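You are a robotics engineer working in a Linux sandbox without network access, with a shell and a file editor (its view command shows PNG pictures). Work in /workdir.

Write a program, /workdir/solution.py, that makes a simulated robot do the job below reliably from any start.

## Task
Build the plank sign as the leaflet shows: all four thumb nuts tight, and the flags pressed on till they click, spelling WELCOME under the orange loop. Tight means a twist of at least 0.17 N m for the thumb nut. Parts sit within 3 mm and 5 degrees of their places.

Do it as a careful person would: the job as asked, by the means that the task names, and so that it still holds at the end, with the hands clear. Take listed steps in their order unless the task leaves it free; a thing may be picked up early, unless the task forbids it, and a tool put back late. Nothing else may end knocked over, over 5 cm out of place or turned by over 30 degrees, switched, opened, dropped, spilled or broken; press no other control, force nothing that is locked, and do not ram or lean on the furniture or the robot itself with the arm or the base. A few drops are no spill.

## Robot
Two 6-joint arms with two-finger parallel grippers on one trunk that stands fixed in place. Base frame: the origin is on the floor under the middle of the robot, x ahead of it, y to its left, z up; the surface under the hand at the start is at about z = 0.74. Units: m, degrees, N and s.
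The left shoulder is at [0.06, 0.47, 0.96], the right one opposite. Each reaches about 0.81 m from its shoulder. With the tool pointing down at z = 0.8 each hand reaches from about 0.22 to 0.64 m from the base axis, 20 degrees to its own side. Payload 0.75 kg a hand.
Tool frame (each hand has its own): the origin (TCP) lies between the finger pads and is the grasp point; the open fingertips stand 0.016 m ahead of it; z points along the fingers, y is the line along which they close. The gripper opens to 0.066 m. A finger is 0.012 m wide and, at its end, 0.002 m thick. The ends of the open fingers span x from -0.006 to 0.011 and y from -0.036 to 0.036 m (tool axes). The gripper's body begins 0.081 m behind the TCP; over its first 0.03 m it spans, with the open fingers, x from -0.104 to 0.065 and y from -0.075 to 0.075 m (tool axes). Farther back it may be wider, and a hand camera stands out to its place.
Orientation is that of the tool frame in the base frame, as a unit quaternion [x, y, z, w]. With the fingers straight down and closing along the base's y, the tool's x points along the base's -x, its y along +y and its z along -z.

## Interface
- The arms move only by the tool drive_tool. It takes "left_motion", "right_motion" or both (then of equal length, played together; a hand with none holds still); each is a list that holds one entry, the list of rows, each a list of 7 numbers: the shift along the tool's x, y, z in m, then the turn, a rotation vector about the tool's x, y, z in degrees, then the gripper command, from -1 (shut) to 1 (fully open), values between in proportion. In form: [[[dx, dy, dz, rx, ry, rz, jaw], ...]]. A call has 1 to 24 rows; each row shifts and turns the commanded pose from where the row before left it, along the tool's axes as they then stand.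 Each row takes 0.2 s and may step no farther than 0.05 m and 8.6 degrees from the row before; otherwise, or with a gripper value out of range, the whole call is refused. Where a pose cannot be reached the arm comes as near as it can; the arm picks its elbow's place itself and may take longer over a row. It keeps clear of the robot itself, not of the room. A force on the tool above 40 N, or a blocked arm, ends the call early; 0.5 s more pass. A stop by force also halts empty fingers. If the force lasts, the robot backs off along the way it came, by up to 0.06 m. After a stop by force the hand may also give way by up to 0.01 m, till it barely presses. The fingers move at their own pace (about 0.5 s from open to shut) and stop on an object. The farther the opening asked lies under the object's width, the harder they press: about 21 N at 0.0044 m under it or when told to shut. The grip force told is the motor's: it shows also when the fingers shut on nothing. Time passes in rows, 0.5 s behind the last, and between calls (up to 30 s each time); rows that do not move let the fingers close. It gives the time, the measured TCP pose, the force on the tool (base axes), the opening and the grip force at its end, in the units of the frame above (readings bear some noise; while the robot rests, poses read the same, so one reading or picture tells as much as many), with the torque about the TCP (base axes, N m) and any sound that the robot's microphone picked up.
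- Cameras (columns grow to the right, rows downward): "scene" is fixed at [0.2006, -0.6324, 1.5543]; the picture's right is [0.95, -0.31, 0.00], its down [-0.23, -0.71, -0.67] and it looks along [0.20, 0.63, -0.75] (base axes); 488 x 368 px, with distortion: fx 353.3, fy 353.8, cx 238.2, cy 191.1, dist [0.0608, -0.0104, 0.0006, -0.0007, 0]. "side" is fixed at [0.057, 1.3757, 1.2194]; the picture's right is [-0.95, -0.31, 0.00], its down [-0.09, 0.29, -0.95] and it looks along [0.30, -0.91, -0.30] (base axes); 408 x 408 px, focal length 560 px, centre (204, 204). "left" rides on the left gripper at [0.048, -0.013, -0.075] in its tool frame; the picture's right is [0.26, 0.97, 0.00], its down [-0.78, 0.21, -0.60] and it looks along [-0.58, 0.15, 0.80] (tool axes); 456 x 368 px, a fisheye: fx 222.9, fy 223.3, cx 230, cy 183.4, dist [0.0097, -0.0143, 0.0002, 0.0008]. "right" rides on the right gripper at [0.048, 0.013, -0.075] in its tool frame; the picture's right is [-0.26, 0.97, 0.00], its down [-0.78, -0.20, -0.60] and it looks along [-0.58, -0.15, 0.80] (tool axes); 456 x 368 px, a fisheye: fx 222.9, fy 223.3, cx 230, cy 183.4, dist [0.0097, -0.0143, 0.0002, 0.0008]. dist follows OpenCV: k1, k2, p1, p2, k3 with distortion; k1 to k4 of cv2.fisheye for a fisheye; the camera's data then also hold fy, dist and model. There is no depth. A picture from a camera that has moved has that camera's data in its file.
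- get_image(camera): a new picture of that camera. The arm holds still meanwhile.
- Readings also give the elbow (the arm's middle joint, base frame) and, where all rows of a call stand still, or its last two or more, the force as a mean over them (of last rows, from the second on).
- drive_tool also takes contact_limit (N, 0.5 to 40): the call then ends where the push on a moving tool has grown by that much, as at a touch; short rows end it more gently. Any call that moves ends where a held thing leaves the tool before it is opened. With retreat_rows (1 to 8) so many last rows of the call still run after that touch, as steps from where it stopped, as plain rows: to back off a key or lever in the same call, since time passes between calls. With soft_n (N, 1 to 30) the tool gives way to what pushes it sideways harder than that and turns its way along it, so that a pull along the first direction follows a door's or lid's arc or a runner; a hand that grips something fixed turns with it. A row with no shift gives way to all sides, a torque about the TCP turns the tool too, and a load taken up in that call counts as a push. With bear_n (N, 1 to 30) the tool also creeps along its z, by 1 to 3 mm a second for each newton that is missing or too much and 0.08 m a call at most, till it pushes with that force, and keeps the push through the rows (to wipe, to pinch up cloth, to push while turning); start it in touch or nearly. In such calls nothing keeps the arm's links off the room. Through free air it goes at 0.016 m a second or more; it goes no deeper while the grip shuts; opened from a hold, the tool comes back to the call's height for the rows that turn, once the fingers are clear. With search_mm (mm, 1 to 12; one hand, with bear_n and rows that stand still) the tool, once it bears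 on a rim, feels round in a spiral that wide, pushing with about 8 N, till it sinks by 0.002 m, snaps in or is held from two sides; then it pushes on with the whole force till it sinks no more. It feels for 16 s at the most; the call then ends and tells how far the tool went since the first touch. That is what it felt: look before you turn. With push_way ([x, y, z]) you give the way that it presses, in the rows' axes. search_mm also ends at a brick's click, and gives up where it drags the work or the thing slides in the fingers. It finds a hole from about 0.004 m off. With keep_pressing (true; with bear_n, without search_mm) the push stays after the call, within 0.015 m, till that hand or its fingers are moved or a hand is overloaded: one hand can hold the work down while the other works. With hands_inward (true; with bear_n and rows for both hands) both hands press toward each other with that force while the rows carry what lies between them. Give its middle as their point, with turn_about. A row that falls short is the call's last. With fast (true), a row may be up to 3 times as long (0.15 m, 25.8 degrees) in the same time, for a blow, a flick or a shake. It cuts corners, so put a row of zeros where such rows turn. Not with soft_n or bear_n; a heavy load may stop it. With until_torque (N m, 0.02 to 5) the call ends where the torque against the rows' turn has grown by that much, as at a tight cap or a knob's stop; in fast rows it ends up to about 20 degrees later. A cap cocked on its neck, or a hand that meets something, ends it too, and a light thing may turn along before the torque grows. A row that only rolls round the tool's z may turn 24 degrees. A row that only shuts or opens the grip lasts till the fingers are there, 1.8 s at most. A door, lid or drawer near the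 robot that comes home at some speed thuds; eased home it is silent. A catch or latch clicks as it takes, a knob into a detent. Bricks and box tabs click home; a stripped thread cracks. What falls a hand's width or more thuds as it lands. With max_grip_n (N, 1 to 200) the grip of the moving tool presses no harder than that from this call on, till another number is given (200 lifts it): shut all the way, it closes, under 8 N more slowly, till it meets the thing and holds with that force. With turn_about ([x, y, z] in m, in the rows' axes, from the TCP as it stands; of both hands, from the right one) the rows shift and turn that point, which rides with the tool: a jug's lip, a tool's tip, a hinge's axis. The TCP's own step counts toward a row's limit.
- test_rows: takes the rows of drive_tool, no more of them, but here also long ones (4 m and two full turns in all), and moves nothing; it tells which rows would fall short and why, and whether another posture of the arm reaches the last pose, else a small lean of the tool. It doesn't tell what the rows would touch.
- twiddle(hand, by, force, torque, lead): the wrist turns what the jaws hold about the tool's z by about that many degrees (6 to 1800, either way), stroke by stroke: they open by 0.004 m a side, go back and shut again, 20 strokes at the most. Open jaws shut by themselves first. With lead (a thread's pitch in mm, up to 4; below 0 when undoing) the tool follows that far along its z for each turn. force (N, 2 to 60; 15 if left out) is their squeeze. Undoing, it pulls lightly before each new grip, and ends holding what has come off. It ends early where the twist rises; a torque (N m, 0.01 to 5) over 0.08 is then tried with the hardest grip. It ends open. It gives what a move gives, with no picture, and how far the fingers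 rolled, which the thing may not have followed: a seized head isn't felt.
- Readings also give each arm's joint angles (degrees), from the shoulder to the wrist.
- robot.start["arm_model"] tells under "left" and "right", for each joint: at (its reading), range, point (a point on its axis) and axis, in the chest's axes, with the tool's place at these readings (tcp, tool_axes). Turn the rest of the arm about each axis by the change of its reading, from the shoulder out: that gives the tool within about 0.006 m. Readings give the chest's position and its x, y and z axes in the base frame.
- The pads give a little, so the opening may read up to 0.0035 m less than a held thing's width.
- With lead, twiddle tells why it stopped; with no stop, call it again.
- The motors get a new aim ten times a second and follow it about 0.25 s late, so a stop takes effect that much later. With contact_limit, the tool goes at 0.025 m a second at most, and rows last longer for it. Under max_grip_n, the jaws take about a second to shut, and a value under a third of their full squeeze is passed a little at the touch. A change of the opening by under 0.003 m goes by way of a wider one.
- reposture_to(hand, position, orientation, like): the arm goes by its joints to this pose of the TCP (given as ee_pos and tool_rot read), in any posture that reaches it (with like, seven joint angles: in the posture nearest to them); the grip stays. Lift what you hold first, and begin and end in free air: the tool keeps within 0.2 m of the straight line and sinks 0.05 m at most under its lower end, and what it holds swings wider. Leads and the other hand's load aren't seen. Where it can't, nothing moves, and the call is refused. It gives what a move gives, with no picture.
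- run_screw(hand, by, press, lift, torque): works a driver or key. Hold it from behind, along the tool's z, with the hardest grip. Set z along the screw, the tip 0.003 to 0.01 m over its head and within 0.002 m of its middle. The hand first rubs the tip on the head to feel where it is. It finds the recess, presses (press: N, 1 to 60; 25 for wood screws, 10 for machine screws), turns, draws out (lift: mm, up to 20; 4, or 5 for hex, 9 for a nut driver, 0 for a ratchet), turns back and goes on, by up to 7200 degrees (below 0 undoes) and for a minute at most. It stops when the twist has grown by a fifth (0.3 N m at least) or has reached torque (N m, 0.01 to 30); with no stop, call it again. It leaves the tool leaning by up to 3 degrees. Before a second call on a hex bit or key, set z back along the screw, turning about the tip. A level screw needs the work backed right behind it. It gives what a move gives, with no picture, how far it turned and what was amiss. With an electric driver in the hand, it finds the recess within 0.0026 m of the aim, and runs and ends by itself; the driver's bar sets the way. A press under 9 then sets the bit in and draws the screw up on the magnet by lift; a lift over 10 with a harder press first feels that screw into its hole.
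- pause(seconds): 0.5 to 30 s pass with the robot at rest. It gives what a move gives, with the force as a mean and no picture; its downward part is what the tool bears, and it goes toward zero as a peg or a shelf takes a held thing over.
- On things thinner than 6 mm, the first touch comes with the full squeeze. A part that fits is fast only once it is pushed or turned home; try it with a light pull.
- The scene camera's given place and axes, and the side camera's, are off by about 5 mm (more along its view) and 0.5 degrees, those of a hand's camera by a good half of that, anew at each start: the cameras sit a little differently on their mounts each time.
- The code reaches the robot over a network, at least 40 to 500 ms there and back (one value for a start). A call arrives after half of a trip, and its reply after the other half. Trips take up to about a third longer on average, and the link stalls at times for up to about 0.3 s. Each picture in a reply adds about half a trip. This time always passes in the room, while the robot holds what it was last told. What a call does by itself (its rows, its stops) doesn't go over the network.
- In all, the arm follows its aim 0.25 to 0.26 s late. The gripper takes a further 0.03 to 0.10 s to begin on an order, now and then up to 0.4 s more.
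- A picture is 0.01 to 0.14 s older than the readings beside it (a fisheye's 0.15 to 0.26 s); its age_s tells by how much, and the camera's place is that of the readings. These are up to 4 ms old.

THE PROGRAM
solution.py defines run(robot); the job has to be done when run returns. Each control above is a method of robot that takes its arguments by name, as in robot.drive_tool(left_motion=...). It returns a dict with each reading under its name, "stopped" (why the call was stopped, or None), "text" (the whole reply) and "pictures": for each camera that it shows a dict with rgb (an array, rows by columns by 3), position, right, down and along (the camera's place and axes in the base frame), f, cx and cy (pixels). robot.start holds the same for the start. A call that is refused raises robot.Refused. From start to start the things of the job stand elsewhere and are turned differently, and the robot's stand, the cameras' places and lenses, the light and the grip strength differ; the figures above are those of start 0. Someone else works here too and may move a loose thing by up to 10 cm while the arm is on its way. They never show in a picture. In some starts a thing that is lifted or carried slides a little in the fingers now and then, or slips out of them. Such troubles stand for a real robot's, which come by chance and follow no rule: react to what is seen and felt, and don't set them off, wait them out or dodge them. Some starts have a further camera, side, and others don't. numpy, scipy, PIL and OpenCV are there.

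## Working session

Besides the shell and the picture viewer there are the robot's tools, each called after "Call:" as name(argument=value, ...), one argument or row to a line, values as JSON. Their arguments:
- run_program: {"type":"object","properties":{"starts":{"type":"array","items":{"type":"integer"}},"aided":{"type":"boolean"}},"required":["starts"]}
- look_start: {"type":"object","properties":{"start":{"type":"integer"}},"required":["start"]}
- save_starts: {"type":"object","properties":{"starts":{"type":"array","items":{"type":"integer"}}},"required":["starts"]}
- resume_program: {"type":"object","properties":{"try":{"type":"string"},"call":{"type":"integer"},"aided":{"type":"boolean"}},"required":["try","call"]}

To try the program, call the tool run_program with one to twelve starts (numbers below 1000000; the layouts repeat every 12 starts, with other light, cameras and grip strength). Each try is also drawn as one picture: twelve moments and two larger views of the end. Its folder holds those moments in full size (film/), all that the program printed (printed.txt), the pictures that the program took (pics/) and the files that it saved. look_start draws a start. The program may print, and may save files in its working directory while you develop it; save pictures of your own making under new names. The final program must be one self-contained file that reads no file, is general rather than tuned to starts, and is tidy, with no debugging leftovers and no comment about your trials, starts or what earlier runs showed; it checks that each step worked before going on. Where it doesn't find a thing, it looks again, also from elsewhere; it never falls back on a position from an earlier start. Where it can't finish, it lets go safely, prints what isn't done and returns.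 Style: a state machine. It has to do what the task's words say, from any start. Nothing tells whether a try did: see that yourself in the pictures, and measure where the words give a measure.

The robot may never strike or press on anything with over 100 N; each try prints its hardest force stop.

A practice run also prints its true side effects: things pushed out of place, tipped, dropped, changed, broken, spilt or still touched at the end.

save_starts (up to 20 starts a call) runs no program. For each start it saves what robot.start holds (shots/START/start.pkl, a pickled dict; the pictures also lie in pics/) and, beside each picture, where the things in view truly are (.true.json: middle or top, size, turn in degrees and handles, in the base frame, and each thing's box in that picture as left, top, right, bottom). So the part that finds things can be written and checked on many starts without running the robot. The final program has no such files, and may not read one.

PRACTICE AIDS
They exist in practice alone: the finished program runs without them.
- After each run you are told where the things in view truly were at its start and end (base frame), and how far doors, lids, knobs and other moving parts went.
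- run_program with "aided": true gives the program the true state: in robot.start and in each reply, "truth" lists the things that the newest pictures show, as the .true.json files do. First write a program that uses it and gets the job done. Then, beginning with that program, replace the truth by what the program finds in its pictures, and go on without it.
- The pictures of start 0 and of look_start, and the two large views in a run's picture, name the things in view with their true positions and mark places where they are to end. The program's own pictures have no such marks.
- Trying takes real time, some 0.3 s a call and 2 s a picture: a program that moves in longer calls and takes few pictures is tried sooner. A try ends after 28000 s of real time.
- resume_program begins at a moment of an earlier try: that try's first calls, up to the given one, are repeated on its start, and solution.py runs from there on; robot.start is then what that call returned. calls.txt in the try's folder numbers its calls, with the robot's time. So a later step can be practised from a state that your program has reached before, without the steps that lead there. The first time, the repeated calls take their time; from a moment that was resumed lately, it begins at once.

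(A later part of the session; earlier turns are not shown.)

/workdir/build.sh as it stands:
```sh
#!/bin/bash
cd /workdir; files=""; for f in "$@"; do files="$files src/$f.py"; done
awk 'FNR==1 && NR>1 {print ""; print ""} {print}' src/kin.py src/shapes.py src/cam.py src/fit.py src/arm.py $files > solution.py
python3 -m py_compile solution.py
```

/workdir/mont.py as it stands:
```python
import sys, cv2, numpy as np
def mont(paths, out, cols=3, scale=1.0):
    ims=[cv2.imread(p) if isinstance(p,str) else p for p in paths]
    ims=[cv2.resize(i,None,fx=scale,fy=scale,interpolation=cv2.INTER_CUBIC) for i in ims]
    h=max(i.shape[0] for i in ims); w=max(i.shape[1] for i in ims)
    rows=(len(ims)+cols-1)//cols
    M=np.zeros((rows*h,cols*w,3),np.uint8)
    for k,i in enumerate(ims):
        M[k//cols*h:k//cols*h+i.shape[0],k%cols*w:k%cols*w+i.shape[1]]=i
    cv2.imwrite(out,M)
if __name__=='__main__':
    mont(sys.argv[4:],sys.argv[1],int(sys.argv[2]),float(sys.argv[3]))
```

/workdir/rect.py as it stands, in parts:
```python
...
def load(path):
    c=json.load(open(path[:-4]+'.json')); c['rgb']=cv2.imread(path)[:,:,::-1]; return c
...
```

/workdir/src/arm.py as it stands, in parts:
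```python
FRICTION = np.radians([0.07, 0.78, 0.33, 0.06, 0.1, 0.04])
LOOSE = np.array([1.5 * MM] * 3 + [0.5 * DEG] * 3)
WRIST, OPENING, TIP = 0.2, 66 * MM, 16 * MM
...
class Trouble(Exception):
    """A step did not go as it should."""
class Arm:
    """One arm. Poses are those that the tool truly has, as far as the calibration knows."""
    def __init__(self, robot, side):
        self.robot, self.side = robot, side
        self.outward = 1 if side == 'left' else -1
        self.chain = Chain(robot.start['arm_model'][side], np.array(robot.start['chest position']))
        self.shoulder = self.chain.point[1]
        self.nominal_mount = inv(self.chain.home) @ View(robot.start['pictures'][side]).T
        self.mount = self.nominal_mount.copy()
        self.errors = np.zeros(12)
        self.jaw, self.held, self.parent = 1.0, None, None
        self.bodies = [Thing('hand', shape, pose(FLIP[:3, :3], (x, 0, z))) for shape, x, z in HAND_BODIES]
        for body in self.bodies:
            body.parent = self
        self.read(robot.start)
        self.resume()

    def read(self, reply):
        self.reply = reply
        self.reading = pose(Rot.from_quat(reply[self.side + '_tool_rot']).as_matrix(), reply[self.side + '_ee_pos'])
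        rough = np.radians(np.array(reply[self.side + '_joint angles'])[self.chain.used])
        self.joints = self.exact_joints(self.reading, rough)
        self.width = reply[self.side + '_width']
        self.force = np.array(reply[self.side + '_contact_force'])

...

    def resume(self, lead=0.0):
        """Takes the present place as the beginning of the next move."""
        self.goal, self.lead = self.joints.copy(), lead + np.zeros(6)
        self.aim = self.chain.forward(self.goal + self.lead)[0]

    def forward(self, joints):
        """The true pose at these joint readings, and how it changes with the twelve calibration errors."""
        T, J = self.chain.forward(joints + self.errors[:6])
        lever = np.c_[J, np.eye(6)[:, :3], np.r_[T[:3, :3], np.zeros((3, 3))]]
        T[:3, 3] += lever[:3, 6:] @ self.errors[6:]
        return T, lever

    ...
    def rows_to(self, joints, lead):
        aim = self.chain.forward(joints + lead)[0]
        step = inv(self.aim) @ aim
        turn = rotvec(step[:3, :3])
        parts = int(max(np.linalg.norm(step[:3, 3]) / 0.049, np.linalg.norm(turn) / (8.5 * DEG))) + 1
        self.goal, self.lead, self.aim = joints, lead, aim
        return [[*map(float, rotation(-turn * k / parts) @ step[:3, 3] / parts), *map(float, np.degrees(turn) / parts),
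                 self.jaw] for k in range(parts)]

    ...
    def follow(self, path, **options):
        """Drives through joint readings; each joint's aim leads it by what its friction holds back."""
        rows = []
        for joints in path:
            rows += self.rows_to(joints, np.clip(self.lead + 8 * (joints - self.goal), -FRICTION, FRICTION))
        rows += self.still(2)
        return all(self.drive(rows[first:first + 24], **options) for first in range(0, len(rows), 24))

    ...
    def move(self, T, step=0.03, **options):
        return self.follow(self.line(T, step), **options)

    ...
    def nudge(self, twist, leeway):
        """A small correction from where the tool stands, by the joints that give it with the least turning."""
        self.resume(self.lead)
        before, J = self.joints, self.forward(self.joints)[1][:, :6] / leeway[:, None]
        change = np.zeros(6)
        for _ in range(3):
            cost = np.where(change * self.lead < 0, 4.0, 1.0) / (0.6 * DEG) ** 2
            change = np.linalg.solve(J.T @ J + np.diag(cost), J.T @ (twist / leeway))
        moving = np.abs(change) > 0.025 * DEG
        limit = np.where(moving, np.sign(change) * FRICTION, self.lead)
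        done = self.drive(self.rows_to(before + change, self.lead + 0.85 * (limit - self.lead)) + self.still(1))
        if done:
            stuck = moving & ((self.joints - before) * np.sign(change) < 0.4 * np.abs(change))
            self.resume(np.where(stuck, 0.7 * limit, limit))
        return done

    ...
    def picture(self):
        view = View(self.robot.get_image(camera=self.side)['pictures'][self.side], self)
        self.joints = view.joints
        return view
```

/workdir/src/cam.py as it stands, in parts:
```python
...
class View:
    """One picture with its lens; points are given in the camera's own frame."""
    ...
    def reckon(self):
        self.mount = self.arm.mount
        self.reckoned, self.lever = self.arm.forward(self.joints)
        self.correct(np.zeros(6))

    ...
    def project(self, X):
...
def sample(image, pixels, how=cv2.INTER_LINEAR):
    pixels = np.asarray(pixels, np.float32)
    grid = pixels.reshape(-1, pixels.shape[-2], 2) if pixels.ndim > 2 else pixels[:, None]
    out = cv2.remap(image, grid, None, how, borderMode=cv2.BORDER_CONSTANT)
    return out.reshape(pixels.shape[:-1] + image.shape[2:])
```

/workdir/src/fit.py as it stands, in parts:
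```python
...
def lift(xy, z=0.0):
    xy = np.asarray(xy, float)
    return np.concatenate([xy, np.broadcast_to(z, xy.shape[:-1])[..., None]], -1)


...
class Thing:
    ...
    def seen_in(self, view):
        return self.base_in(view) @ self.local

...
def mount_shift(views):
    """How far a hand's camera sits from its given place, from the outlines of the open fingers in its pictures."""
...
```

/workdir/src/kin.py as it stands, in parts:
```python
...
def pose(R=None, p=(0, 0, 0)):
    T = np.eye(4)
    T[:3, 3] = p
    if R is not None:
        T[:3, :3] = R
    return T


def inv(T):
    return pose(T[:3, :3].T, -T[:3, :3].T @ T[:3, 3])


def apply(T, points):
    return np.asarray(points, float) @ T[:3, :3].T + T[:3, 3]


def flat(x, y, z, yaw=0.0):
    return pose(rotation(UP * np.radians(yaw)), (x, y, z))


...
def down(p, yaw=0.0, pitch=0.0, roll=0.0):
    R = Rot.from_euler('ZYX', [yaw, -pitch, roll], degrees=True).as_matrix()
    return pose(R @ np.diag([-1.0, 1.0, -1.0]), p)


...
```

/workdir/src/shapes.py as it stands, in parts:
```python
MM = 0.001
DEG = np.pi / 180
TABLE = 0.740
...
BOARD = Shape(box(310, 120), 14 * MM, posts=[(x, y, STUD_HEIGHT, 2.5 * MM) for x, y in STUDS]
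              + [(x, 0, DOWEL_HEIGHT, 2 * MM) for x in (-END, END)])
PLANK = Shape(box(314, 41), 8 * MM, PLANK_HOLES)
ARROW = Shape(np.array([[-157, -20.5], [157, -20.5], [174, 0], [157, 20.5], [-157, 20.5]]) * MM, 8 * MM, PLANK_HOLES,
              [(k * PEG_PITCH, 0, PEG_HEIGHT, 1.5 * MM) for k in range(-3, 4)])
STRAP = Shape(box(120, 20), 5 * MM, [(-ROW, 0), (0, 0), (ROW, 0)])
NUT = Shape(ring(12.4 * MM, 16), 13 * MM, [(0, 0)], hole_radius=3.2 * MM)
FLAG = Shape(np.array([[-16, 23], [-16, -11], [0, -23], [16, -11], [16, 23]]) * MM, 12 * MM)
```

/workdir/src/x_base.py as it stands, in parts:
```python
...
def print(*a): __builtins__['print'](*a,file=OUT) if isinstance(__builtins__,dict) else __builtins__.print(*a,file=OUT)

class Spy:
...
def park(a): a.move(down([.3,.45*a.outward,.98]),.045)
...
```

```bash
cd /workdir && mkdir -p old && cp -r src old/src1 && python3 - <<'EOF'
s=open('src/arm.py').read()
s=s.replace('''LOOSE = np''','''TRIM = 0.5 * DEG
LOOSE = np''')
s=s.replace('''        self.read(robot.start)
        self.resume()
''','''        self.read(robot.start)
        self.halted()
''')
s=s.replace('''    def resume(self, lead=0.0):
        """Takes the present place as the beginning of the next move."""
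        self.goal, self.lead = self.joints.copy(), lead + np.zeros(6)
        self.aim = self.chain.forward(self.goal + self.lead)[0]
''','''    def halted(self):
        self.command, self.lead = self.joints.copy(), np.zeros(6)
        self.resume()

    def resume(self, trimmed=False):
        """Takes the present place as the beginning of the next move; trimmed, the aim keeps its offset from it."""
        self.goal = self.joints.copy()
        self.trim = np.clip(self.command - self.joints - self.lead, -TRIM, TRIM) * trimmed
''')
s=s.replace('''        aim = self.chain.forward(joints + lead)[0]
        step = inv(self.aim) @ aim
''','''        command = joints + lead + self.trim
        step = inv(self.chain.forward(self.command)[0]) @ self.chain.forward(command)[0]
''')
s=s.replace("self.goal, self.lead, self.aim = joints, lead, aim","self.goal, self.lead, self.command = joints, lead, command")
s=s.replace('''        for joints in path:
            rows += self''','''        for joints in path:
            self.trim = self.trim * np.exp(-np.abs(joints - self.goal) / (5 * DEG))
            rows += self''')
s=s.replace('''            self.resume()
            return False''','''            self.halted()
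            return False''')
s=s.replace('''        self.resume(self.lead)
        before''','''        self.resume(True)
        before''')
s=s.replace("            self.resume(np.where(stuck, 0.7 * limit, limit))\n","            self.lead = np.where(stuck, 0.7 * limit, limit)\n            self.resume(True)\n")
s=s.replace('''        self.resume(self.lead)
        return n''','''        self.resume(True)
        return n''')
open('src/arm.py','w').write(s)
EOF
cat > src/x13.py <<'EOF'
SURVEY={'left':[(.33,.05,-20,-15),(.42,.06,-30,20),(.46,.17,-30,-10),(.40,.2,70,-15),(.50,.36,0,10),(.50,.60,0,10),(.44,.60,0,-15),(.33,.60,0,-15),(.44,.38,-90,-15),(.33,.33,0,-15)],
 'right':[(.33,-.05,20,-15),(.40,-.04,30,20),(.45,-.15,25,-10),(.40,-.2,-70,-15),(.50,-.17,10,20),(.50,-.40,0,20),(.46,-.42,0,-10),(.33,-.42,0,-15),(.42,-.30,90,-15),(.33,-.24,0,-15)]}
def go(robot):
    robot=Spy(robot)
    arms={h:Arm(robot,h) for h in('left','right')}
    park(arms['right'])
    for h,a in arms.items():
        for x,y,yaw,pitch in SURVEY[h]:
            try: a.move(down([x,y,.92],yaw,pitch),.045)
            except Trouble as e: print(e); continue
            a.picture()
        park(a)
EOF
./build.sh x_base x5b x13
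```

```text
(no output)
```

Call:
run_program(
  starts=[0,1,2,3,4,5,6,7,8,9,10,11],
  aided=true,
)

```text
start 0: the program ran to its end; ended at 73 s after 43 calls; force stops 0; side effects: none; picture: runs/021_start0/film.png
truly, at the start (base frame, m): sign backing board middle [0.471, 0.174, 0.758], turned -89.0 degrees; purple plank middle [0.447, 0.467, 0.76], turned 0.0 degrees; black plank middle [0.455, 0.535, 0.764], turned 0.0 degrees; green plank middle [0.447, 0.399, 0.76], turned 0.0 degrees; end strap middle [0.372, 0.597, 0.758], turned -90.0 degrees; end strap middle [0.532, 0.597, 0.758], turned -90.0 degrees; thumb nut middle [0.384, -0.134, 0.75], turned -50.0 degrees; thumb nut middle [0.418, -0.025, 0.746], turned -91.0 degrees; thumb nut middle [0.402, -0.219, 0.75], turned -142.0 degrees; thumb nut middle [0.318, -0.167, 0.75], turned -176.0 degrees; orange letter flag middle [0.339, 0.089, 0.746], turned 107.0 degrees; cream letter flag middle [0.626, 0.09, 0.746], turned -93.0 degrees; purple letter flag middle [0.423, -0.368, 0.746], turned -102.0 degrees; green letter flag middle [0.537, -0.315, 0.746], turned 79.0 degrees; yellow letter flag middle [0.288, -0.353, 0.746], turned -90.0 degrees; pink letter flag middle [0.487, -0.101, 0.75], turned 134.0 degrees
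truly, at the end (base frame, m): sign backing board middle [0.471, 0.174, 0.758], turned -89.0 degrees; purple plank middle [0.447, 0.467, 0.76], turned 0.0 degrees; black plank middle [0.455, 0.535, 0.764], turned 0.0 degrees; green plank middle [0.447, 0.399, 0.76], turned 0.0 degrees; end strap middle [0.372, 0.597, 0.758], turned -90.0 degrees; end strap middle [0.532, 0.597, 0.758], turned -90.0 degrees; thumb nut middle [0.384, -0.134, 0.75], turned -50.0 degrees; thumb nut middle [0.418, -0.025, 0.746], turned -91.0 degrees; thumb nut middle [0.402, -0.219, 0.75], turned -142.0 degrees; thumb nut middle [0.318, -0.167, 0.75], turned -176.0 degrees; orange letter flag middle [0.339, 0.089, 0.746], turned 107.0 degrees; cream letter flag middle [0.626, 0.09, 0.746], turned -93.0 degrees; purple letter flag middle [0.423, -0.368, 0.746], turned -102.0 degrees; green letter flag middle [0.537, -0.315, 0.746], turned 79.0 degrees; yellow letter flag middle [0.288, -0.353, 0.746], turned -90.0 degrees; pink letter flag middle [0.487, -0.101, 0.75], turned 134.0 degrees

start 1: the program ran to its end; ended at 69 s after 43 calls; force stops 0; side effects: none; picture: runs/021_start1/film.png
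truly, at the start (base frame, m): sign backing board middle [0.481, 0.013, 0.758], turned -89.0 degrees; purple plank middle [0.454, 0.286, 0.76], turned 0.0 degrees; black plank middle [0.463, 0.354, 0.764], turned 0.0 degrees; green plank middle [0.454, 0.218, 0.76], turned 0.0 degrees; end strap middle [0.38, 0.417, 0.758], turned -90.0 degrees; end strap middle [0.54, 0.416, 0.758], turned -90.0 degrees; thumb nut middle [0.645, -0.102, 0.746], turned -152.0 degrees; thumb nut middle [0.296, 0.044, 0.746], turned 8.0 degrees; thumb nut middle [0.349, -0.314, 0.75], turned -152.0 degrees; thumb nut middle [0.413, -0.313, 0.75], turned -58.0 degrees; orange letter flag middle [0.555, -0.402, 0.75], turned -13.0 degrees; cream letter flag middle [0.486, -0.41, 0.75], turned -64.0 degrees; purple letter flag middle [0.503, -0.326, 0.75], turned -139.0 degrees; green letter flag middle [0.327, -0.238, 0.75], turned 144.0 degrees; yellow letter flag middle [0.613, -0.159, 0.746], turned -121.0 degrees; pink letter flag middle [0.309, -0.048, 0.746], turned 111.0 degrees
truly, at the end (base frame, m): sign backing board middle [0.481, 0.013, 0.758], turned -89.0 degrees; purple plank middle [0.454, 0.286, 0.76], turned 0.0 degrees; black plank middle [0.463, 0.354, 0.764], turned 0.0 degrees; green plank middle [0.454, 0.218, 0.76], turned 0.0 degrees; end strap middle [0.38, 0.417, 0.758], turned -90.0 degrees; end strap middle [0.54, 0.416, 0.758], turned -90.0 degrees; thumb nut middle [0.645, -0.102, 0.746], turned -152.0 degrees; thumb nut middle [0.296, 0.044, 0.746], turned 8.0 degrees; thumb nut middle [0.349, -0.314, 0.75], turned -152.0 degrees; thumb nut middle [0.413, -0.313, 0.75], turned -58.0 degrees; orange letter flag middle [0.555, -0.402, 0.75], turned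 -13.0 degrees; cream letter flag middle [0.486, -0.41, 0.75], turned -64.0 degrees; purple letter flag middle [0.503, -0.326, 0.75], turned -139.0 degrees; green letter flag middle [0.327, -0.238, 0.75], turned 144.0 degrees; yellow letter flag middle [0.613, -0.159, 0.746], turned -121.0 degrees; pink letter flag middle [0.309, -0.048, 0.746], turned 111.0 degrees

start 2: the program ran to its end; ended at 70 s after 43 calls; force stops 0; side effects: none; picture: runs/021_start2/film.png
truly, at the start (base frame, m): sign backing board middle [0.454, 0.047, 0.758], turned -8.0 degrees; purple plank middle [0.464, 0.273, 0.76], turned -1.0 degrees; black plank middle [0.461, 0.528, 0.748], turned 168.0 degrees; green plank middle [0.463, 0.205, 0.76], turned -1.0 degrees; end strap middle [0.392, 0.405, 0.758], turned -91.0 degrees; end strap middle [0.552, 0.401, 0.758], turned -91.0 degrees; thumb nut middle [0.609, -0.158, 0.746], turned -37.0 degrees; thumb nut middle [0.406, -0.362, 0.75], turned 155.0 degrees; thumb nut middle [0.258, -0.055, 0.746], turned 18.0 degrees; thumb nut middle [0.317, -0.239, 0.75], turned 63.0 degrees; orange letter flag middle [0.331, -0.358, 0.75], turned -138.0 degrees; cream letter flag middle [0.464, -0.226, 0.75], turned -48.0 degrees; purple letter flag middle [0.519, -0.31, 0.75], turned -128.0 degrees; green letter flag middle [0.549, -0.388, 0.75], turned 50.0 degrees; yellow letter flag middle [0.28, -0.134, 0.746], turned -169.0 degrees; pink letter flag middle [0.396, -0.463, 0.746], turned -93.0 degrees
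truly, at the end (base frame, m): sign backing board middle [0.454, 0.047, 0.758], turned -8.0 degrees; purple plank middle [0.464, 0.273, 0.76], turned -1.0 degrees; black plank middle [0.461, 0.528, 0.748], turned 168.0 degrees; green plank middle [0.463, 0.205, 0.76], turned -1.0 degrees; end strap middle [0.392, 0.405, 0.758], turned -91.0 degrees; end strap middle [0.552, 0.401, 0.758], turned -91.0 degrees; thumb nut middle [0.609, -0.158, 0.746], turned -37.0 degrees; thumb nut middle [0.406, -0.362, 0.75], turned 155.0 degrees; thumb nut middle [0.258, -0.055, 0.746], turned 18.0 degrees; thumb nut middle [0.317, -0.239, 0.75], turned 63.0 degrees; orange letter flag middle [0.331, -0.358, 0.75], turned -138.0 degrees; cream letter flag middle [0.464, -0.226, 0.75], turned -48.0 degrees; purple letter flag middle [0.519, -0.31, 0.75], turned -128.0 degrees; green letter flag middle [0.549, -0.388, 0.75], turned 50.0 degrees; yellow letter flag middle [0.28, -0.134, 0.746], turned -169.0 degrees; pink letter flag middle [0.396, -0.463, 0.746], turned -93.0 degrees

start 3: the program ran to its end; ended at 72 s after 43 calls; force stops 0; side effects: none; picture: runs/021_start3/film.png
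truly, at the start (base frame, m): sign backing board middle [0.495, 0.099, 0.758], turned -93.0 degrees; purple plank middle [0.438, 0.389, 0.76], turned -3.0 degrees; black plank middle [0.455, 0.589, 0.748], turned 0.0 degrees; green plank middle [0.435, 0.321, 0.76], turned -3.0 degrees; end strap middle [0.368, 0.522, 0.758], turned -93.0 degrees; end strap middle [0.528, 0.515, 0.758], turned -93.0 degrees; thumb nut middle [0.539, -0.344, 0.746], turned 10.0 degrees; thumb nut middle [0.37, -0.033, 0.746], turned -125.0 degrees; thumb nut middle [0.493, -0.25, 0.75], turned -90.0 degrees; thumb nut middle [0.355, 0.124, 0.746], turned -136.0 degrees; orange letter flag middle [0.264, -0.167, 0.746], turned 161.0 degrees; cream letter flag middle [0.312, -0.428, 0.746], turned -24.0 degrees; purple letter flag middle [0.635, -0.262, 0.746], turned 85.0 degrees; green letter flag middle [0.416, -0.402, 0.746], turned -129.0 degrees; yellow letter flag middle [0.377, -0.299, 0.75], turned 30.0 degrees; pink letter flag middle [0.339, 0.039, 0.746], turned 122.0 degrees
truly, at the end (base frame, m): sign backing board middle [0.495, 0.099, 0.758], turned -93.0 degrees; purple plank middle [0.438, 0.389, 0.76], turned -3.0 degrees; black plank middle [0.455, 0.589, 0.748], turned 0.0 degrees; green plank middle [0.435, 0.321, 0.76], turned -3.0 degrees; end strap middle [0.368, 0.522, 0.758], turned -93.0 degrees; end strap middle [0.528, 0.515, 0.758], turned -93.0 degrees; thumb nut middle [0.539, -0.344, 0.746], turned 10.0 degrees; thumb nut middle [0.37, -0.033, 0.746], turned -125.0 degrees; thumb nut middle [0.493, -0.25, 0.75], turned -90.0 degrees; thumb nut middle [0.355, 0.124, 0.746], turned -136.0 degrees; orange letter flag middle [0.264, -0.167, 0.746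], turned 161.0 degrees; cream letter flag middle [0.312, -0.428, 0.746], turned -24.0 degrees; purple letter flag middle [0.635, -0.262, 0.746], turned 85.0 degrees; green letter flag middle [0.416, -0.402, 0.746], turned -129.0 degrees; yellow letter flag middle [0.377, -0.299, 0.75], turned 30.0 degrees; pink letter flag middle [0.339, 0.039, 0.746], turned 122.0 degrees

start 4: the program ran to its end; ended at 66 s after 43 calls; force stops 0; side effects: none; picture: runs/021_start4/film.png
truly, at the start (base frame, m): sign backing board middle [0.545, 0.061, 0.758], turned -101.0 degrees; purple plank middle [0.497, 0.353, 0.76], turned 2.0 degrees; black plank middle [0.499, 0.566, 0.751], turned -166.0 degrees; green plank middle [0.499, 0.285, 0.76], turned 2.0 degrees; end strap middle [0.419, 0.481, 0.758], turned -88.0 degrees; end strap middle [0.579, 0.485, 0.758], turned -88.0 degrees; thumb nut middle [0.352, -0.419, 0.746], turned 176.0 degrees; thumb nut middle [0.635, -0.209, 0.75], turned -5.0 degrees; thumb nut middle [0.326, -0.361, 0.746], turned 51.0 degrees; thumb nut middle [0.368, -0.003, 0.746], turned 154.0 degrees; orange letter flag middle [0.58, -0.26, 0.75], turned -98.0 degrees; cream letter flag middle [0.467, -0.233, 0.75], turned -151.0 degrees; purple letter flag middle [0.617, -0.329, 0.75], turned 151.0 degrees; green letter flag middle [0.324, -0.093, 0.746], turned 130.0 degrees; yellow letter flag middle [0.378, -0.251, 0.75], turned 126.0 degrees; pink letter flag middle [0.49, -0.338, 0.75], turned -52.0 degrees
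truly, at the end (base frame, m): sign backing board middle [0.545, 0.061, 0.758], turned -101.0 degrees; purple plank middle [0.497, 0.353, 0.76], turned 2.0 degrees; black plank middle [0.499, 0.566, 0.751], turned -166.0 degrees; green plank middle [0.499, 0.285, 0.76], turned 2.0 degrees; end strap middle [0.419, 0.481, 0.758], turned -88.0 degrees; end strap middle [0.579, 0.485, 0.758], turned -88.0 degrees; thumb nut middle [0.352, -0.419, 0.746], turned 176.0 degrees; thumb nut middle [0.635, -0.209, 0.75], turned -5.0 degrees; thumb nut middle [0.326, -0.361, 0.746], turned 51.0 degrees; thumb nut middle [0.368, -0.003, 0.746], turned 154.0 degrees; orange letter flag middle [0.58, -0.26, 0.75], turned -98.0 degrees; cream letter flag middle [0.467, -0.233, 0.75], turned -151.0 degrees; purple letter flag middle [0.617, -0.329, 0.75], turned 151.0 degrees; green letter flag middle [0.324, -0.093, 0.746], turned 130.0 degrees; yellow letter flag middle [0.378, -0.251, 0.75], turned 126.0 degrees; pink letter flag middle [0.49, -0.338, 0.75], turned -52.0 degrees

start 5: the program ran to its end; ended at 67 s after 43 calls; force stops 0; side effects: none; picture: runs/021_start5/film.png
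truly, at the start (base frame, m): sign backing board middle [0.481, 0.051, 0.758], turned 43.0 degrees; purple plank middle [0.473, 0.361, 0.76], turned 5.0 degrees; black plank middle [0.475, 0.43, 0.764], turned 5.0 degrees; green plank middle [0.479, 0.293, 0.76], turned 5.0 degrees; end strap middle [0.386, 0.483, 0.758], turned -85.0 degrees; end strap middle [0.545, 0.499, 0.758], turned -85.0 degrees; thumb nut middle [0.375, -0.347, 0.75], turned -66.0 degrees; thumb nut middle [0.556, -0.319, 0.75], turned -139.0 degrees; thumb nut middle [0.317, -0.22, 0.75], turned -58.0 degrees; thumb nut middle [0.397, -0.184, 0.75], turned 9.0 degrees; orange letter flag middle [0.446, -0.464, 0.746], turned -48.0 degrees; cream letter flag middle [0.45, -0.341, 0.75], turned -168.0 degrees; purple letter flag middle [0.468, -0.185, 0.75], turned 10.0 degrees; green letter flag middle [0.264, -0.157, 0.746], turned -154.0 degrees; yellow letter flag middle [0.483, -0.277, 0.75], turned -93.0 degrees; pink letter flag middle [0.304, -0.395, 0.746], turned -104.0 degrees
truly, at the end (base frame, m): sign backing board middle [0.481, 0.051, 0.758], turned 43.0 degrees; purple plank middle [0.473, 0.361, 0.76], turned 5.0 degrees; black plank middle [0.475, 0.43, 0.764], turned 5.0 degrees; green plank middle [0.479, 0.293, 0.76], turned 5.0 degrees; end strap middle [0.386, 0.483, 0.758], turned -85.0 degrees; end strap middle [0.545, 0.499, 0.758], turned -85.0 degrees; thumb nut middle [0.375, -0.347, 0.75], turned -66.0 degrees; thumb nut middle [0.556, -0.319, 0.75], turned -139.0 degrees; thumb nut middle [0.317, -0.22, 0.75], turned -58.0 degrees; thumb nut middle [0.397, -0.184, 0.75], turned 9.0 degrees; orange letter flag middle [0.446, -0.464, 0.746], turned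 -48.0 degrees; cream letter flag middle [0.45, -0.341, 0.75], turned -168.0 degrees; purple letter flag middle [0.468, -0.185, 0.75], turned 10.0 degrees; green letter flag middle [0.264, -0.157, 0.746], turned -154.0 degrees; yellow letter flag middle [0.483, -0.277, 0.75], turned -93.0 degrees; pink letter flag middle [0.304, -0.395, 0.746], turned -104.0 degrees

start 6: the program ran to its end; ended at 63 s after 43 calls; force stops 0; side effects: none; picture: runs/021_start6/film.png
truly, at the start (base frame, m): sign backing board middle [0.498, 0.11, 0.758], turned -91.0 degrees; purple plank middle [0.449, 0.406, 0.76], turned -5.0 degrees; black plank middle [0.463, 0.474, 0.764], turned -5.0 degrees; green plank middle [0.443, 0.339, 0.76], turned -5.0 degrees; end strap middle [0.384, 0.542, 0.758], turned -95.0 degrees; end strap middle [0.544, 0.529, 0.758], turned -95.0 degrees; thumb nut middle [0.386, -0.062, 0.746], turned 180.0 degrees; thumb nut middle [0.267, -0.364, 0.746], turned -16.0 degrees; thumb nut middle [0.348, 0.097, 0.746], turned 151.0 degrees; thumb nut middle [0.308, -0.053, 0.746], turned -70.0 degrees; orange letter flag middle [0.456, -0.26, 0.75], turned -63.0 degrees; cream letter flag middle [0.353, -0.153, 0.75], turned -86.0 degrees; purple letter flag middle [0.5, -0.188, 0.75], turned 145.0 degrees; green letter flag middle [0.387, -0.247, 0.75], turned 26.0 degrees; yellow letter flag middle [0.638, -0.089, 0.746], turned -44.0 degrees; pink letter flag middle [0.425, -0.397, 0.746], turned -29.0 degrees
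truly, at the end (base frame, m): sign backing board middle [0.498, 0.11, 0.758], turned -91.0 degrees; purple plank middle [0.449, 0.406, 0.76], turned -5.0 degrees; black plank middle [0.463, 0.474, 0.764], turned -5.0 degrees; green plank middle [0.443, 0.339, 0.76], turned -5.0 degrees; end strap middle [0.384, 0.542, 0.758], turned -95.0 degrees; end strap middle [0.544, 0.529, 0.758], turned -95.0 degrees; thumb nut middle [0.386, -0.062, 0.746], turned 180.0 degrees; thumb nut middle [0.267, -0.364, 0.746], turned -16.0 degrees; thumb nut middle [0.348, 0.097, 0.746], turned 151.0 degrees; thumb nut middle [0.308, -0.053, 0.746], turned -70.0 degrees; orange letter flag middle [0.456, -0.26, 0.75], turned -63.0 degrees; cream letter flag middle [0.353, -0.153, 0.75], turned -86.0 degrees; purple letter flag middle [0.5, -0.188, 0.75], turned 145.0 degrees; green letter flag middle [0.387, -0.247, 0.75], turned 26.0 degrees; yellow letter flag middle [0.638, -0.089, 0.746], turned -44.0 degrees; pink letter flag middle [0.425, -0.397, 0.746], turned -29.0 degrees

start 7: the program ran to its end; ended at 64 s after 43 calls; force stops 0; side effects: none; picture: runs/021_start7/film.png
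truly, at the start (base frame, m): sign backing board middle [0.495, 0.194, 0.758], turned -179.0 degrees; purple plank middle [0.43, 0.409, 0.76], turned 2.0 degrees; black plank middle [0.436, 0.478, 0.764], turned 2.0 degrees; green plank middle [0.432, 0.341, 0.76], turned 2.0 degrees; end strap middle [0.351, 0.537, 0.758], turned -88.0 degrees; end strap middle [0.511, 0.542, 0.758], turned -88.0 degrees; thumb nut middle [0.634, -0.086, 0.746], turned 24.0 degrees; thumb nut middle [0.382, -0.057, 0.746], turned -37.0 degrees; thumb nut middle [0.603, -0.038, 0.746], turned 153.0 degrees; thumb nut middle [0.412, -0.348, 0.746], turned 179.0 degrees; orange letter flag middle [0.483, 0.063, 0.746], turned 158.0 degrees; cream letter flag middle [0.285, -0.009, 0.746], turned 164.0 degrees; purple letter flag middle [0.457, -0.035, 0.746], turned -74.0 degrees; green letter flag middle [0.364, 0.064, 0.746], turned 172.0 degrees; yellow letter flag middle [0.27, -0.351, 0.746], turned -24.0 degrees; pink letter flag middle [0.378, -0.418, 0.746], turned -129.0 degrees
truly, at the end (base frame, m): sign backing board middle [0.495, 0.194, 0.758], turned -179.0 degrees; purple plank middle [0.43, 0.409, 0.76], turned 2.0 degrees; black plank middle [0.436, 0.478, 0.764], turned 2.0 degrees; green plank middle [0.432, 0.341, 0.76], turned 2.0 degrees; end strap middle [0.351, 0.537, 0.758], turned -88.0 degrees; end strap middle [0.511, 0.542, 0.758], turned -88.0 degrees; thumb nut middle [0.634, -0.086, 0.746], turned 24.0 degrees; thumb nut middle [0.382, -0.057, 0.746], turned -37.0 degrees; thumb nut middle [0.603, -0.038, 0.746], turned 153.0 degrees; thumb nut middle [0.412, -0.348, 0.746], turned 179.0 degrees; orange letter flag middle [0.483, 0.063, 0.746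], turned 158.0 degrees; cream letter flag middle [0.285, -0.009, 0.746], turned 164.0 degrees; purple letter flag middle [0.457, -0.035, 0.746], turned -74.0 degrees; green letter flag middle [0.364, 0.064, 0.746], turned 172.0 degrees; yellow letter flag middle [0.27, -0.351, 0.746], turned -24.0 degrees; pink letter flag middle [0.378, -0.418, 0.746], turned -129.0 degrees

start 8: the program ran to its end; ended at 65 s after 43 calls; force stops 0; side effects: none; picture: runs/021_start8/film.png
truly, at the start (base frame, m): sign backing board middle [0.484, 0.006, 0.758], turned -170.0 degrees; purple plank middle [0.429, 0.3, 0.76], turned -1.0 degrees; black plank middle [0.439, 0.368, 0.764], turned -1.0 degrees; green plank middle [0.427, 0.232, 0.76], turned -1.0 degrees; end strap middle [0.356, 0.432, 0.758], turned -91.0 degrees; end strap middle [0.516, 0.428, 0.758], turned -91.0 degrees; thumb nut middle [0.508, -0.256, 0.75], turned 45.0 degrees; thumb nut middle [0.544, -0.393, 0.75], turned 179.0 degrees; thumb nut middle [0.324, -0.232, 0.75], turned 150.0 degrees; thumb nut middle [0.477, -0.159, 0.746], turned 128.0 degrees; orange letter flag middle [0.356, -0.51, 0.746], turned -76.0 degrees; cream letter flag middle [0.441, -0.444, 0.746], turned 134.0 degrees; purple letter flag middle [0.699, -0.272, 0.746], turned -173.0 degrees; green letter flag middle [0.286, -0.469, 0.746], turned -146.0 degrees; yellow letter flag middle [0.279, -0.13, 0.746], turned -159.0 degrees; pink letter flag middle [0.383, -0.262, 0.75], turned 142.0 degrees
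truly, at the end (base frame, m): sign backing board middle [0.484, 0.006, 0.758], turned -170.0 degrees; purple plank middle [0.429, 0.3, 0.76], turned -1.0 degrees; black plank middle [0.439, 0.368, 0.764], turned -1.0 degrees; green plank middle [0.427, 0.232, 0.76], turned -1.0 degrees; end strap middle [0.356, 0.432, 0.758], turned -91.0 degrees; end strap middle [0.516, 0.428, 0.758], turned -91.0 degrees; thumb nut middle [0.508, -0.256, 0.75], turned 45.0 degrees; thumb nut middle [0.544, -0.393, 0.75], turned 179.0 degrees; thumb nut middle [0.324, -0.232, 0.75], turned 150.0 degrees; thumb nut middle [0.477, -0.159, 0.746], turned 128.0 degrees; orange letter flag middle [0.356, -0.51, 0.746], turned -76.0 degrees; cream letter flag middle [0.441, -0.444, 0.746], turned 134.0 degrees; purple letter flag middle [0.699, -0.272, 0.746], turned -173.0 degrees; green letter flag middle [0.286, -0.469, 0.746], turned -146.0 degrees; yellow letter flag middle [0.279, -0.13, 0.746], turned -159.0 degrees; pink letter flag middle [0.383, -0.262, 0.75], turned 142.0 degrees

start 9: the program ran to its end; ended at 64 s after 43 calls; force stops 0; side effects: none; picture: runs/021_start9/film.png
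truly, at the start (base frame, m): sign backing board middle [0.481, 0.09, 0.758], turned -85.0 degrees; purple plank middle [0.439, 0.405, 0.76], turned -8.0 degrees; black plank middle [0.457, 0.471, 0.764], turned -8.0 degrees; green plank middle [0.429, 0.338, 0.76], turned -8.0 degrees; end strap middle [0.383, 0.545, 0.758], turned -98.0 degrees; end strap middle [0.542, 0.522, 0.758], turned -98.0 degrees; thumb nut middle [0.335, -0.019, 0.746], turned 32.0 degrees; thumb nut middle [0.279, -0.39, 0.746], turned -70.0 degrees; thumb nut middle [0.609, -0.054, 0.746], turned 170.0 degrees; thumb nut middle [0.405, -0.294, 0.75], turned 127.0 degrees; orange letter flag middle [0.572, -0.268, 0.75], turned -3.0 degrees; cream letter flag middle [0.443, -0.205, 0.75], turned 131.0 degrees; purple letter flag middle [0.613, 0.092, 0.746], turned 20.0 degrees; green letter flag middle [0.412, -0.368, 0.746], turned 8.0 degrees; yellow letter flag middle [0.538, -0.206, 0.75], turned -14.0 degrees; pink letter flag middle [0.269, -0.162, 0.746], turned 46.0 degrees
truly, at the end (base frame, m): sign backing board middle [0.481, 0.09, 0.758], turned -85.0 degrees; purple plank middle [0.439, 0.405, 0.76], turned -8.0 degrees; black plank middle [0.457, 0.471, 0.764], turned -8.0 degrees; green plank middle [0.429, 0.338, 0.76], turned -8.0 degrees; end strap middle [0.383, 0.545, 0.758], turned -98.0 degrees; end strap middle [0.542, 0.522, 0.758], turned -98.0 degrees; thumb nut middle [0.335, -0.019, 0.746], turned 32.0 degrees; thumb nut middle [0.279, -0.39, 0.746], turned -70.0 degrees; thumb nut middle [0.609, -0.054, 0.746], turned 170.0 degrees; thumb nut middle [0.405, -0.294, 0.75], turned 127.0 degrees; orange letter flag middle [0.572, -0.268, 0.75],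 turned -3.0 degrees; cream letter flag middle [0.443, -0.205, 0.75], turned 131.0 degrees; purple letter flag middle [0.613, 0.092, 0.746], turned 20.0 degrees; green letter flag middle [0.412, -0.368, 0.746], turned 8.0 degrees; yellow letter flag middle [0.538, -0.206, 0.75], turned -14.0 degrees; pink letter flag middle [0.269, -0.162, 0.746], turned 46.0 degrees

start 10: the program ran to its end; ended at 81 s after 43 calls; force stops 0; side effects: none; picture: runs/021_start10/film.png
truly, at the start (base frame, m): sign backing board middle [0.481, 0.034, 0.758], turned -87.0 degrees; purple plank middle [0.47, 0.326, 0.76], turned 4.0 degrees; black plank middle [0.473, 0.395, 0.764], turned 4.0 degrees; green plank middle [0.475, 0.259, 0.76], turned 4.0 degrees; end strap middle [0.385, 0.45, 0.758], turned -86.0 degrees; end strap middle [0.545, 0.463, 0.758], turned -86.0 degrees; thumb nut middle [0.285, 0.081, 0.746], turned 135.0 degrees; thumb nut middle [0.275, -0.153, 0.746], turned -79.0 degrees; thumb nut middle [0.393, -0.322, 0.75], turned -35.0 degrees; thumb nut middle [0.452, -0.32, 0.75], turned -29.0 degrees; orange letter flag middle [0.624, -0.155, 0.746], turned 23.0 degrees; cream letter flag middle [0.645, -0.256, 0.746], turned -25.0 degrees; purple letter flag middle [0.63, -0.087, 0.746], turned 141.0 degrees; green letter flag middle [0.298, -0.475, 0.746], turned 8.0 degrees; yellow letter flag middle [0.346, 0.009, 0.746], turned -12.0 degrees; pink letter flag middle [0.339, -0.167, 0.746], turned -90.0 degrees
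truly, at the end (base frame, m): sign backing board middle [0.481, 0.034, 0.758], turned -87.0 degrees; purple plank middle [0.47, 0.326, 0.76], turned 4.0 degrees; black plank middle [0.473, 0.395, 0.764], turned 4.0 degrees; green plank middle [0.475, 0.259, 0.76], turned 4.0 degrees; end strap middle [0.385, 0.45, 0.758], turned -86.0 degrees; end strap middle [0.545, 0.463, 0.758], turned -86.0 degrees; thumb nut middle [0.285, 0.081, 0.746], turned 135.0 degrees; thumb nut middle [0.275, -0.153, 0.746], turned -79.0 degrees; thumb nut middle [0.393, -0.322, 0.75], turned -35.0 degrees; thumb nut middle [0.452, -0.32, 0.75], turned -29.0 degrees; orange letter flag middle [0.624, -0.155, 0.746], turned 23.0 degrees; cream letter flag middle [0.645, -0.256, 0.746], turned -25.0 degrees; purple letter flag middle [0.63, -0.087, 0.746], turned 141.0 degrees; green letter flag middle [0.298, -0.475, 0.746], turned 8.0 degrees; yellow letter flag middle [0.346, 0.009, 0.746], turned -12.0 degrees; pink letter flag middle [0.339, -0.167, 0.746], turned -90.0 degrees

start 11: the program ran to its end; ended at 63 s after 43 calls; force stops 0; side effects: none; picture: runs/021_start11/film.png
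truly, at the start (base frame, m): sign backing board middle [0.489, 0.045, 0.758], turned 1.0 degrees; purple plank middle [0.449, 0.268, 0.76], turned 9.0 degrees; black plank middle [0.447, 0.337, 0.764], turned 9.0 degrees; green plank middle [0.459, 0.201, 0.76], turned 9.0 degrees; end strap middle [0.355, 0.385, 0.758], turned -81.0 degrees; end strap middle [0.513, 0.409, 0.758], turned -81.0 degrees; thumb nut middle [0.267, -0.393, 0.746], turned 24.0 degrees; thumb nut middle [0.257, -0.228, 0.746], turned 110.0 degrees; thumb nut middle [0.57, -0.211, 0.75], turned 57.0 degrees; thumb nut middle [0.612, -0.157, 0.746], turned 137.0 degrees; orange letter flag middle [0.545, -0.469, 0.746], turned 45.0 degrees; cream letter flag middle [0.529, -0.317, 0.75], turned 56.0 degrees; purple letter flag middle [0.509, -0.125, 0.746], turned 24.0 degrees; green letter flag middle [0.338, -0.087, 0.746], turned -31.0 degrees; yellow letter flag middle [0.334, -0.451, 0.746], turned 66.0 degrees; pink letter flag middle [0.374, -0.324, 0.75], turned -176.0 degrees
truly, at the end (base frame, m): sign backing board middle [0.489, 0.045, 0.758], turned 1.0 degrees; purple plank middle [0.449, 0.268, 0.76], turned 9.0 degrees; black plank middle [0.447, 0.337, 0.764], turned 9.0 degrees; green plank middle [0.459, 0.201, 0.76], turned 9.0 degrees; end strap middle [0.355, 0.385, 0.758], turned -81.0 degrees; end strap middle [0.513, 0.409, 0.758], turned -81.0 degrees; thumb nut middle [0.267, -0.393, 0.746], turned 24.0 degrees; thumb nut middle [0.257, -0.228, 0.746], turned 110.0 degrees; thumb nut middle [0.57, -0.211, 0.75], turned 57.0 degrees; thumb nut middle [0.612, -0.157, 0.746], turned 137.0 degrees; orange letter flag middle [0.545, -0.469, 0.746], turned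 45.0 degrees; cream letter flag middle [0.529, -0.317, 0.75], turned 56.0 degrees; purple letter flag middle [0.509, -0.125, 0.746], turned 24.0 degrees; green letter flag middle [0.338, -0.087, 0.746], turned -31.0 degrees; yellow letter flag middle [0.334, -0.451, 0.746], turned 66.0 degrees; pink letter flag middle [0.374, -0.324, 0.75], turned -176.0 degrees
```

```bash
cd /workdir && cat > src/calib.py <<'EOF'
CALIBRATION = np.r_[[3 * DEG] * 6, [3 * MM] * 3, [1 * MM] * 3]
WANDER = np.array([0.7 * MM] * 3 + [0.15 * DEG] * 3)


class Grid:
    """A bird's-eye raster over a part of the table; its rows run along x and its columns along y."""

    def __init__(self, low, high, cell):
        self.low, self.cell = np.array(low, float), cell
        self.size = tuple(np.ceil((np.array(high) - self.low) / cell).astype(int))
        self.places = self.low + cell * np.moveaxis(np.indices(self.size), 0, -1)

    def cells(self, places):
        return (np.asarray(places)[..., :2] - self.low) / self.cell

    def lookup(self, image, places):
        return sample(image, self.cells(places)[..., ::-1].reshape(-1, places.shape[-2], 2)).reshape(places.shape[:-1])

    def flatten(self, view, height):
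        """The picture as it lies on a level plane, and how many of its pixels fall on a square millimetre there."""
        X = apply(inv(view.T), lift(self.places, height))
        pixels, distance = view.project(X), np.linalg.norm(X, axis=2)
        detail = (view.f[0] * MM / distance) ** 2 * (view.T[2, 3] - height) / distance
        rim = np.minimum(cv2.distanceTransform((view.clear > 0).astype(np.uint8), cv2.DIST_L2, 3) / 12, 1)
        return sample(view.rgb, pixels), (detail * sample(rim, pixels) * (X[..., 2] > 0)).astype(np.float32)


def on_plane(T, rays, height):
    """Where a camera's rays meet a level plane, and how that place moves with the plane's height."""
    rays = rays @ T[:3, :3].T
    slope = rays[:, :2] / rays[:, 2:]
    return T[:2, 3] + slope * (height - T[2, 3]), slope


def common_spots(views, reach):
    """Patches that two pictures share: for each pair of pictures, their rays to these patches."""
    grid, half, level = Grid((0.2, -0.62), (0.74, 0.72), 1.5 * MM), 12, TABLE + 0.01
    flats, pairs, span = [], [], half + int(reach / grid.cell)
    for view in views:
        image, detail = grid.flatten(view, level)
        whole = cv2.erode((detail > 0.1).astype(np.uint8), np.ones((2 * half + 1,) * 2), borderValue=0)
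        image = np.sqrt(cv2.GaussianBlur(image, (0, 0), 1.0) + 10)
        flats.append((image - cv2.GaussianBlur(image, (0, 0), 8), whole))
    for view, (image, whole) in zip(views, flats):
        corners = cv2.goodFeaturesToTrack(np.linalg.norm(image, axis=2), 30, 0.02, 14, mask=whole, blockSize=9)
        corners = np.zeros((0, 2), int) if corners is None else corners[:, 0, ::-1].astype(int)
        for other, (second, usable) in zip(views, flats):
            found = []
            for row, column in corners[usable[tuple(corners.T)] > 0] if other is not view else ():
                top, left = max(row - span, 0), max(column - span, 0)
                patch = image[row - half:row + half + 1, column - half:column + half + 1]
                fit = cv2.matchTemplate(second[top:row + span + 1, left:column + span + 1], patch, cv2.TM_CCOEFF_NORMED)
                _, best, _, at = cv2.minMaxLoc(fit)
                place = top + at[1] + half, left + at[0] + half
                if best > 0.75 and usable[place] and cv2.circle(fit, at, 6, 0, -1).max() < best - 0.08:
                    found.append([(row, column), place])
            if found:
                points = lift(grid.low + grid.cell * np.array(found), level)
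                pairs.append([(v, apply(inv(v.T), points[:, k])) for k, v in enumerate((view, other))])
    return pairs


def align_pictures(arms, views):
    """A first calibration of the arms: the errors with which the overlapping pictures agree."""
    spread = np.tile(CALIBRATION, len(arms))

    def misses(scaled, pairs, doubt):
        for arm, errors in zip(arms, np.split(scaled * spread, len(arms))):
            arm.errors = errors
        for view in views:
            view.reckon()
        rows = []
        for pair in pairs:
            (a, slope_a), (b, slope_b) = (on_plane(view.T, rays, TABLE + 0.01) for view, rays in pair)
            parallax = (slope_a - slope_b) * 8 * MM / doubt
            size = np.sqrt(1 + (parallax ** 2).sum(1, keepdims=True))
            miss = (a - b) / doubt
            rows.append(miss - parallax * (miss * parallax).sum(1, keepdims=True) / (size * (size + 1)))
        return np.vstack(rows)

    scaled = np.zeros(len(spread))
    for reach, doubts in ((0.075, (30, 20, 12, 8, 5, 4, 3)), (0.025, (4, 3, 2, 2))):
        pairs = common_spots(views, reach)
        if not pairs:
            raise Trouble('the pictures of the table have nothing in common')
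        for doubt in np.array(doubts) * MM:
            miss = misses(scaled, pairs, doubt)
            J = np.stack([misses(scaled + 0.01 * e, pairs, doubt) - miss for e in np.eye(len(scaled))], -1) / 0.01
            trust = 1 / (1 + (miss ** 2).sum(1) / 3)
            J, miss = (J * trust[:, None, None]).reshape(-1, len(scaled)), (miss * trust[:, None]).ravel()
            scaled -= np.linalg.solve(J.T @ J + np.eye(len(scaled)), J.T @ miss + scaled)
        left = misses(scaled, pairs, doubt)
    return len(left), np.median(np.linalg.norm(left, axis=1))
EOF
cat > dev.py <<'EOF'
import pickle,sys,glob,time,os
for f in os.environ.get('SRC','kin shapes cam fit arm calib find').split():
    if os.path.exists(f'/workdir/src/{f}.py'): exec(compile(open(f'/workdir/src/{f}.py').read(),f'src/{f}.py','exec'))
from mont import mont
np.set_printoptions(precision=2,suppress=True,linewidth=200)
SC=np.array([MM]*3+[DEG]*3)
def draw(v,scale=2,gam=.8):
    im=np.ascontiguousarray(((v.rgb.clip(0,255)[:,:,::-1]/255)**gam*255*(0.55+0.45*v.clear[...,None])).astype(np.uint8)); im=cv2.resize(im,None,fx=scale,fy=scale,interpolation=cv2.INTER_CUBIC)
    for g in getattr(v,'groups',[]):
        u=v.project(apply(inv(v.T)@g.thing.seen_in(v),g.P))
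        for p,h in zip((u+.5)*scale-.5,g.hit): cv2.circle(im,(int(p[0]*16),int(p[1]*16)),12,(255,255,0) if h else (0,0,255),-1,cv2.LINE_AA,4)
    return im
def true_poses(truth):
    out=[]
    for t in truth:
        n=t['name']; x,y,z=t['centre']; yaw=t['yaw']; top=t['foot_top_z'][1]
        if 'board' in n: T=flat(x,y,.754,yaw)@pose(None,(0,-.0205,0)); s=BOARD
        elif 'black' in n: T=flat(x,y,z if t['tilt'] else top-.0075,yaw)@pose(None,(-.0085,0,0)); s=ARROW
        elif 'plank' in n: T=flat(x,y,top,yaw); s=PLANK
        elif 'strap' in n: T=flat(x,y,top,yaw+90); s=STRAP
        elif 'nut' in n: T=flat(x,y,top,yaw); s=NUT
        else: T=flat(x,y,top,yaw); s=FLAG
        out.append((n,s,T))
    return out
class Replay:
    def __init__(s,path):
        s.log=pickle.load(open(path,'rb')); s.start=s.log[0]['start']
    def views(s,arms):
        for i,l in enumerate(s.log[1:]):
            if l['kind']=='get_image':
                h=l['args']['camera']
                if h in arms:
                    v=View(l['reply']['pictures'][h],arms[h]); v.truth=l['reply'].get('truth'); v.index=i; yield v
            elif 'reply' in l and 'left_ee_pos' in l['reply']:
                for a in arms.values(): a.read(l['reply'])
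def survey_of(folder,n=20):
    rp=Replay(folder+'/log.pkl'); arms={h:Arm(rp,h) for h in('left','right')}; views=[]
    for v in rp.views(arms):
        views.append(v)
        if len(views)==n: break
    for a in arms.values(): a.mount=pose(None,mount_shift([v for v in views if v.arm is a]))@a.nominal_mount
    for v in views: v.reckon()
    truth={}
    for tr in [rp.start.get('truth')]+[v.truth for v in views]:
        for t in tr or []: truth[t['name'],tuple(t['centre'])]=t
    return list(arms.values()),views,true_poses(truth.values())
EOF
cat > w2.py <<'EOF'
exec(open('dev.py').read())
for s in sys.argv[1:]:
    arms,views,truth=survey_of(f'runs/021_start{s}'); t=time.time()
    r=align_pictures(arms,views); print(s,len(views),r,round(time.time()-t,1),*[np.r_[a.errors[:6]/DEG,a.errors[6:9]/MM].round(1) for a in arms])
    pickle.dump([a.errors for a in arms],open(f'v/cal{s}.pkl','wb'))
    g=Grid((.18,-.62),(.76,.72),1.5*MM); S=0;W=0
    for v in views:
        im,w=g.flatten(v,.754); w=w**3; S=S+im*w[...,None]; W=W+w
    M=(S/(W[...,None]+1e-9)).clip(0,255).astype(np.uint8)[:,:,::-1].copy()
    for n,sh,T in truth: cv2.polylines(M,[np.int32(g.cells(apply(T,lift(sh.outline)))[:,::-1]*8)],True,(255,255,0),1,cv2.LINE_AA,3)
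    cv2.imwrite(f'v/m{s}.png',M[::-1,::-1])
EOF
export OMP_NUM_THREADS=1 OPENBLAS_NUM_THREADS=1; (python3 w2.py 0 1 2 3 4 5 & python3 w2.py 6 7 8 9 10 11; wait); python3 mont.py v/a.png 2 1 v/m{0,2,4,7,8,11}.png
```

```text
0 20 (613, np.float64(0.4910548375204452)) 9.2 [ 0.4  0.  -0.4  0.  -0.6  3.  -0.   0.5 -5.2] [-0.3  0.6 -0.4 -0.4  0.4  2.   0.  -0.5  1. ]
1 20 (840, np.float64(0.5390786696547466)) 9.8 [-0.1 -0.2  0.3  0.1 -0.5 -5.5  0.  -1.2 -3.2] [ 0.6  0.3 -0.4 -1.4 -0.3  0.9 -0.   1.2 -2. ]
2 20 (648, np.float64(0.5749753272539945)) 9.7 [ 0.6  0.1  0.3 -2.3 -0.8 -4.1 -0.   0.9  0.4] [ 0.2  0.5 -0.2 -0.9 -0.5 -1.8  0.  -0.9  0.3]
3 20 (726, np.float64(0.7510874663451557)) 9.6 [ 0.5 -0.1  0.8 -1.4 -2.   0.3 -0.   0.9  1.4] [ 0.1  0.1 -0.4 -1.3  0.8 -0.5  0.  -0.9 -2.5]
4 20 (632, np.float64(0.5559704169151001)) 10.7 [ 0.2 -0.6  0.9 -1.6  0.1  1.3 -0.   0.3 -2.5] [-0.  -0.1 -0.4  1.6 -0.8  1.1  0.  -0.3 -5.3]
5 20 (588, np.float64(0.5791511747128468)) 11.8 [-1.8 -0.6  0.5  2.6  2.   0.6  0.1 -0.4 -5.8] [ 0.3  0.7 -0.4  0.1 -1.1  3.6 -0.1  0.4  0.6]
6 20 (726, np.float64(0.6994394432870118)) 10.4 [-1.3 -0.9  0.4  2.9  1.6  1.5  0.1  0.3 -6.4] [-0.6 -0.3  0.1  2.1  1.3 -0.9 -0.1 -0.3 -1.7]
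7 20 (582, np.float64(0.7150313845525605)) 8.6 [ 1.6  0.3  0.4 -4.8 -0.5 -0.4 -0.  -1.1 -1.2] [ 1.5  0.6  0.4 -4.1 -0.2  0.8  0.   1.1  3.3]
8 20 (710, np.float64(0.5060978002439662)) 9.2 [ 1.2  0.2  0.3 -4.2 -1.1 -1.8 -0.1 -1.1 -2.2] [ 0.4  0.4 -0.  -1.5 -0.1 -0.4  0.1  1.1  0.1]
9 20 (843, np.float64(0.8350663261484738)) 10.2 [-0.2 -0.6  0.4  0.2 -1.3 -0.9 -0.  -1.  -4.5] [-0.6 -0.3  0.3  1.4 -1.5  0.3  0.   1.  -2.5]
10 20 (707, np.float64(0.6589649324795129)) 11.6 [-0.8 -1.1  1.1  0.4  0.4 -3.1  0.2  0.2 -5.3] [ 1.7  0.1 -0.3 -1.8 -1.7 -1.1 -0.2 -0.2 -0.1]
11 20 (643, np.float64(0.6954820362210253)) 11.1 [ 0.2 -0.5  0.2 -1.9  2.4  2.8  0.  -0.7 -8.4] [ 0.9  0.4 -0.2 -2.9  2.  -2.2 -0.   0.7 -1.3]
```

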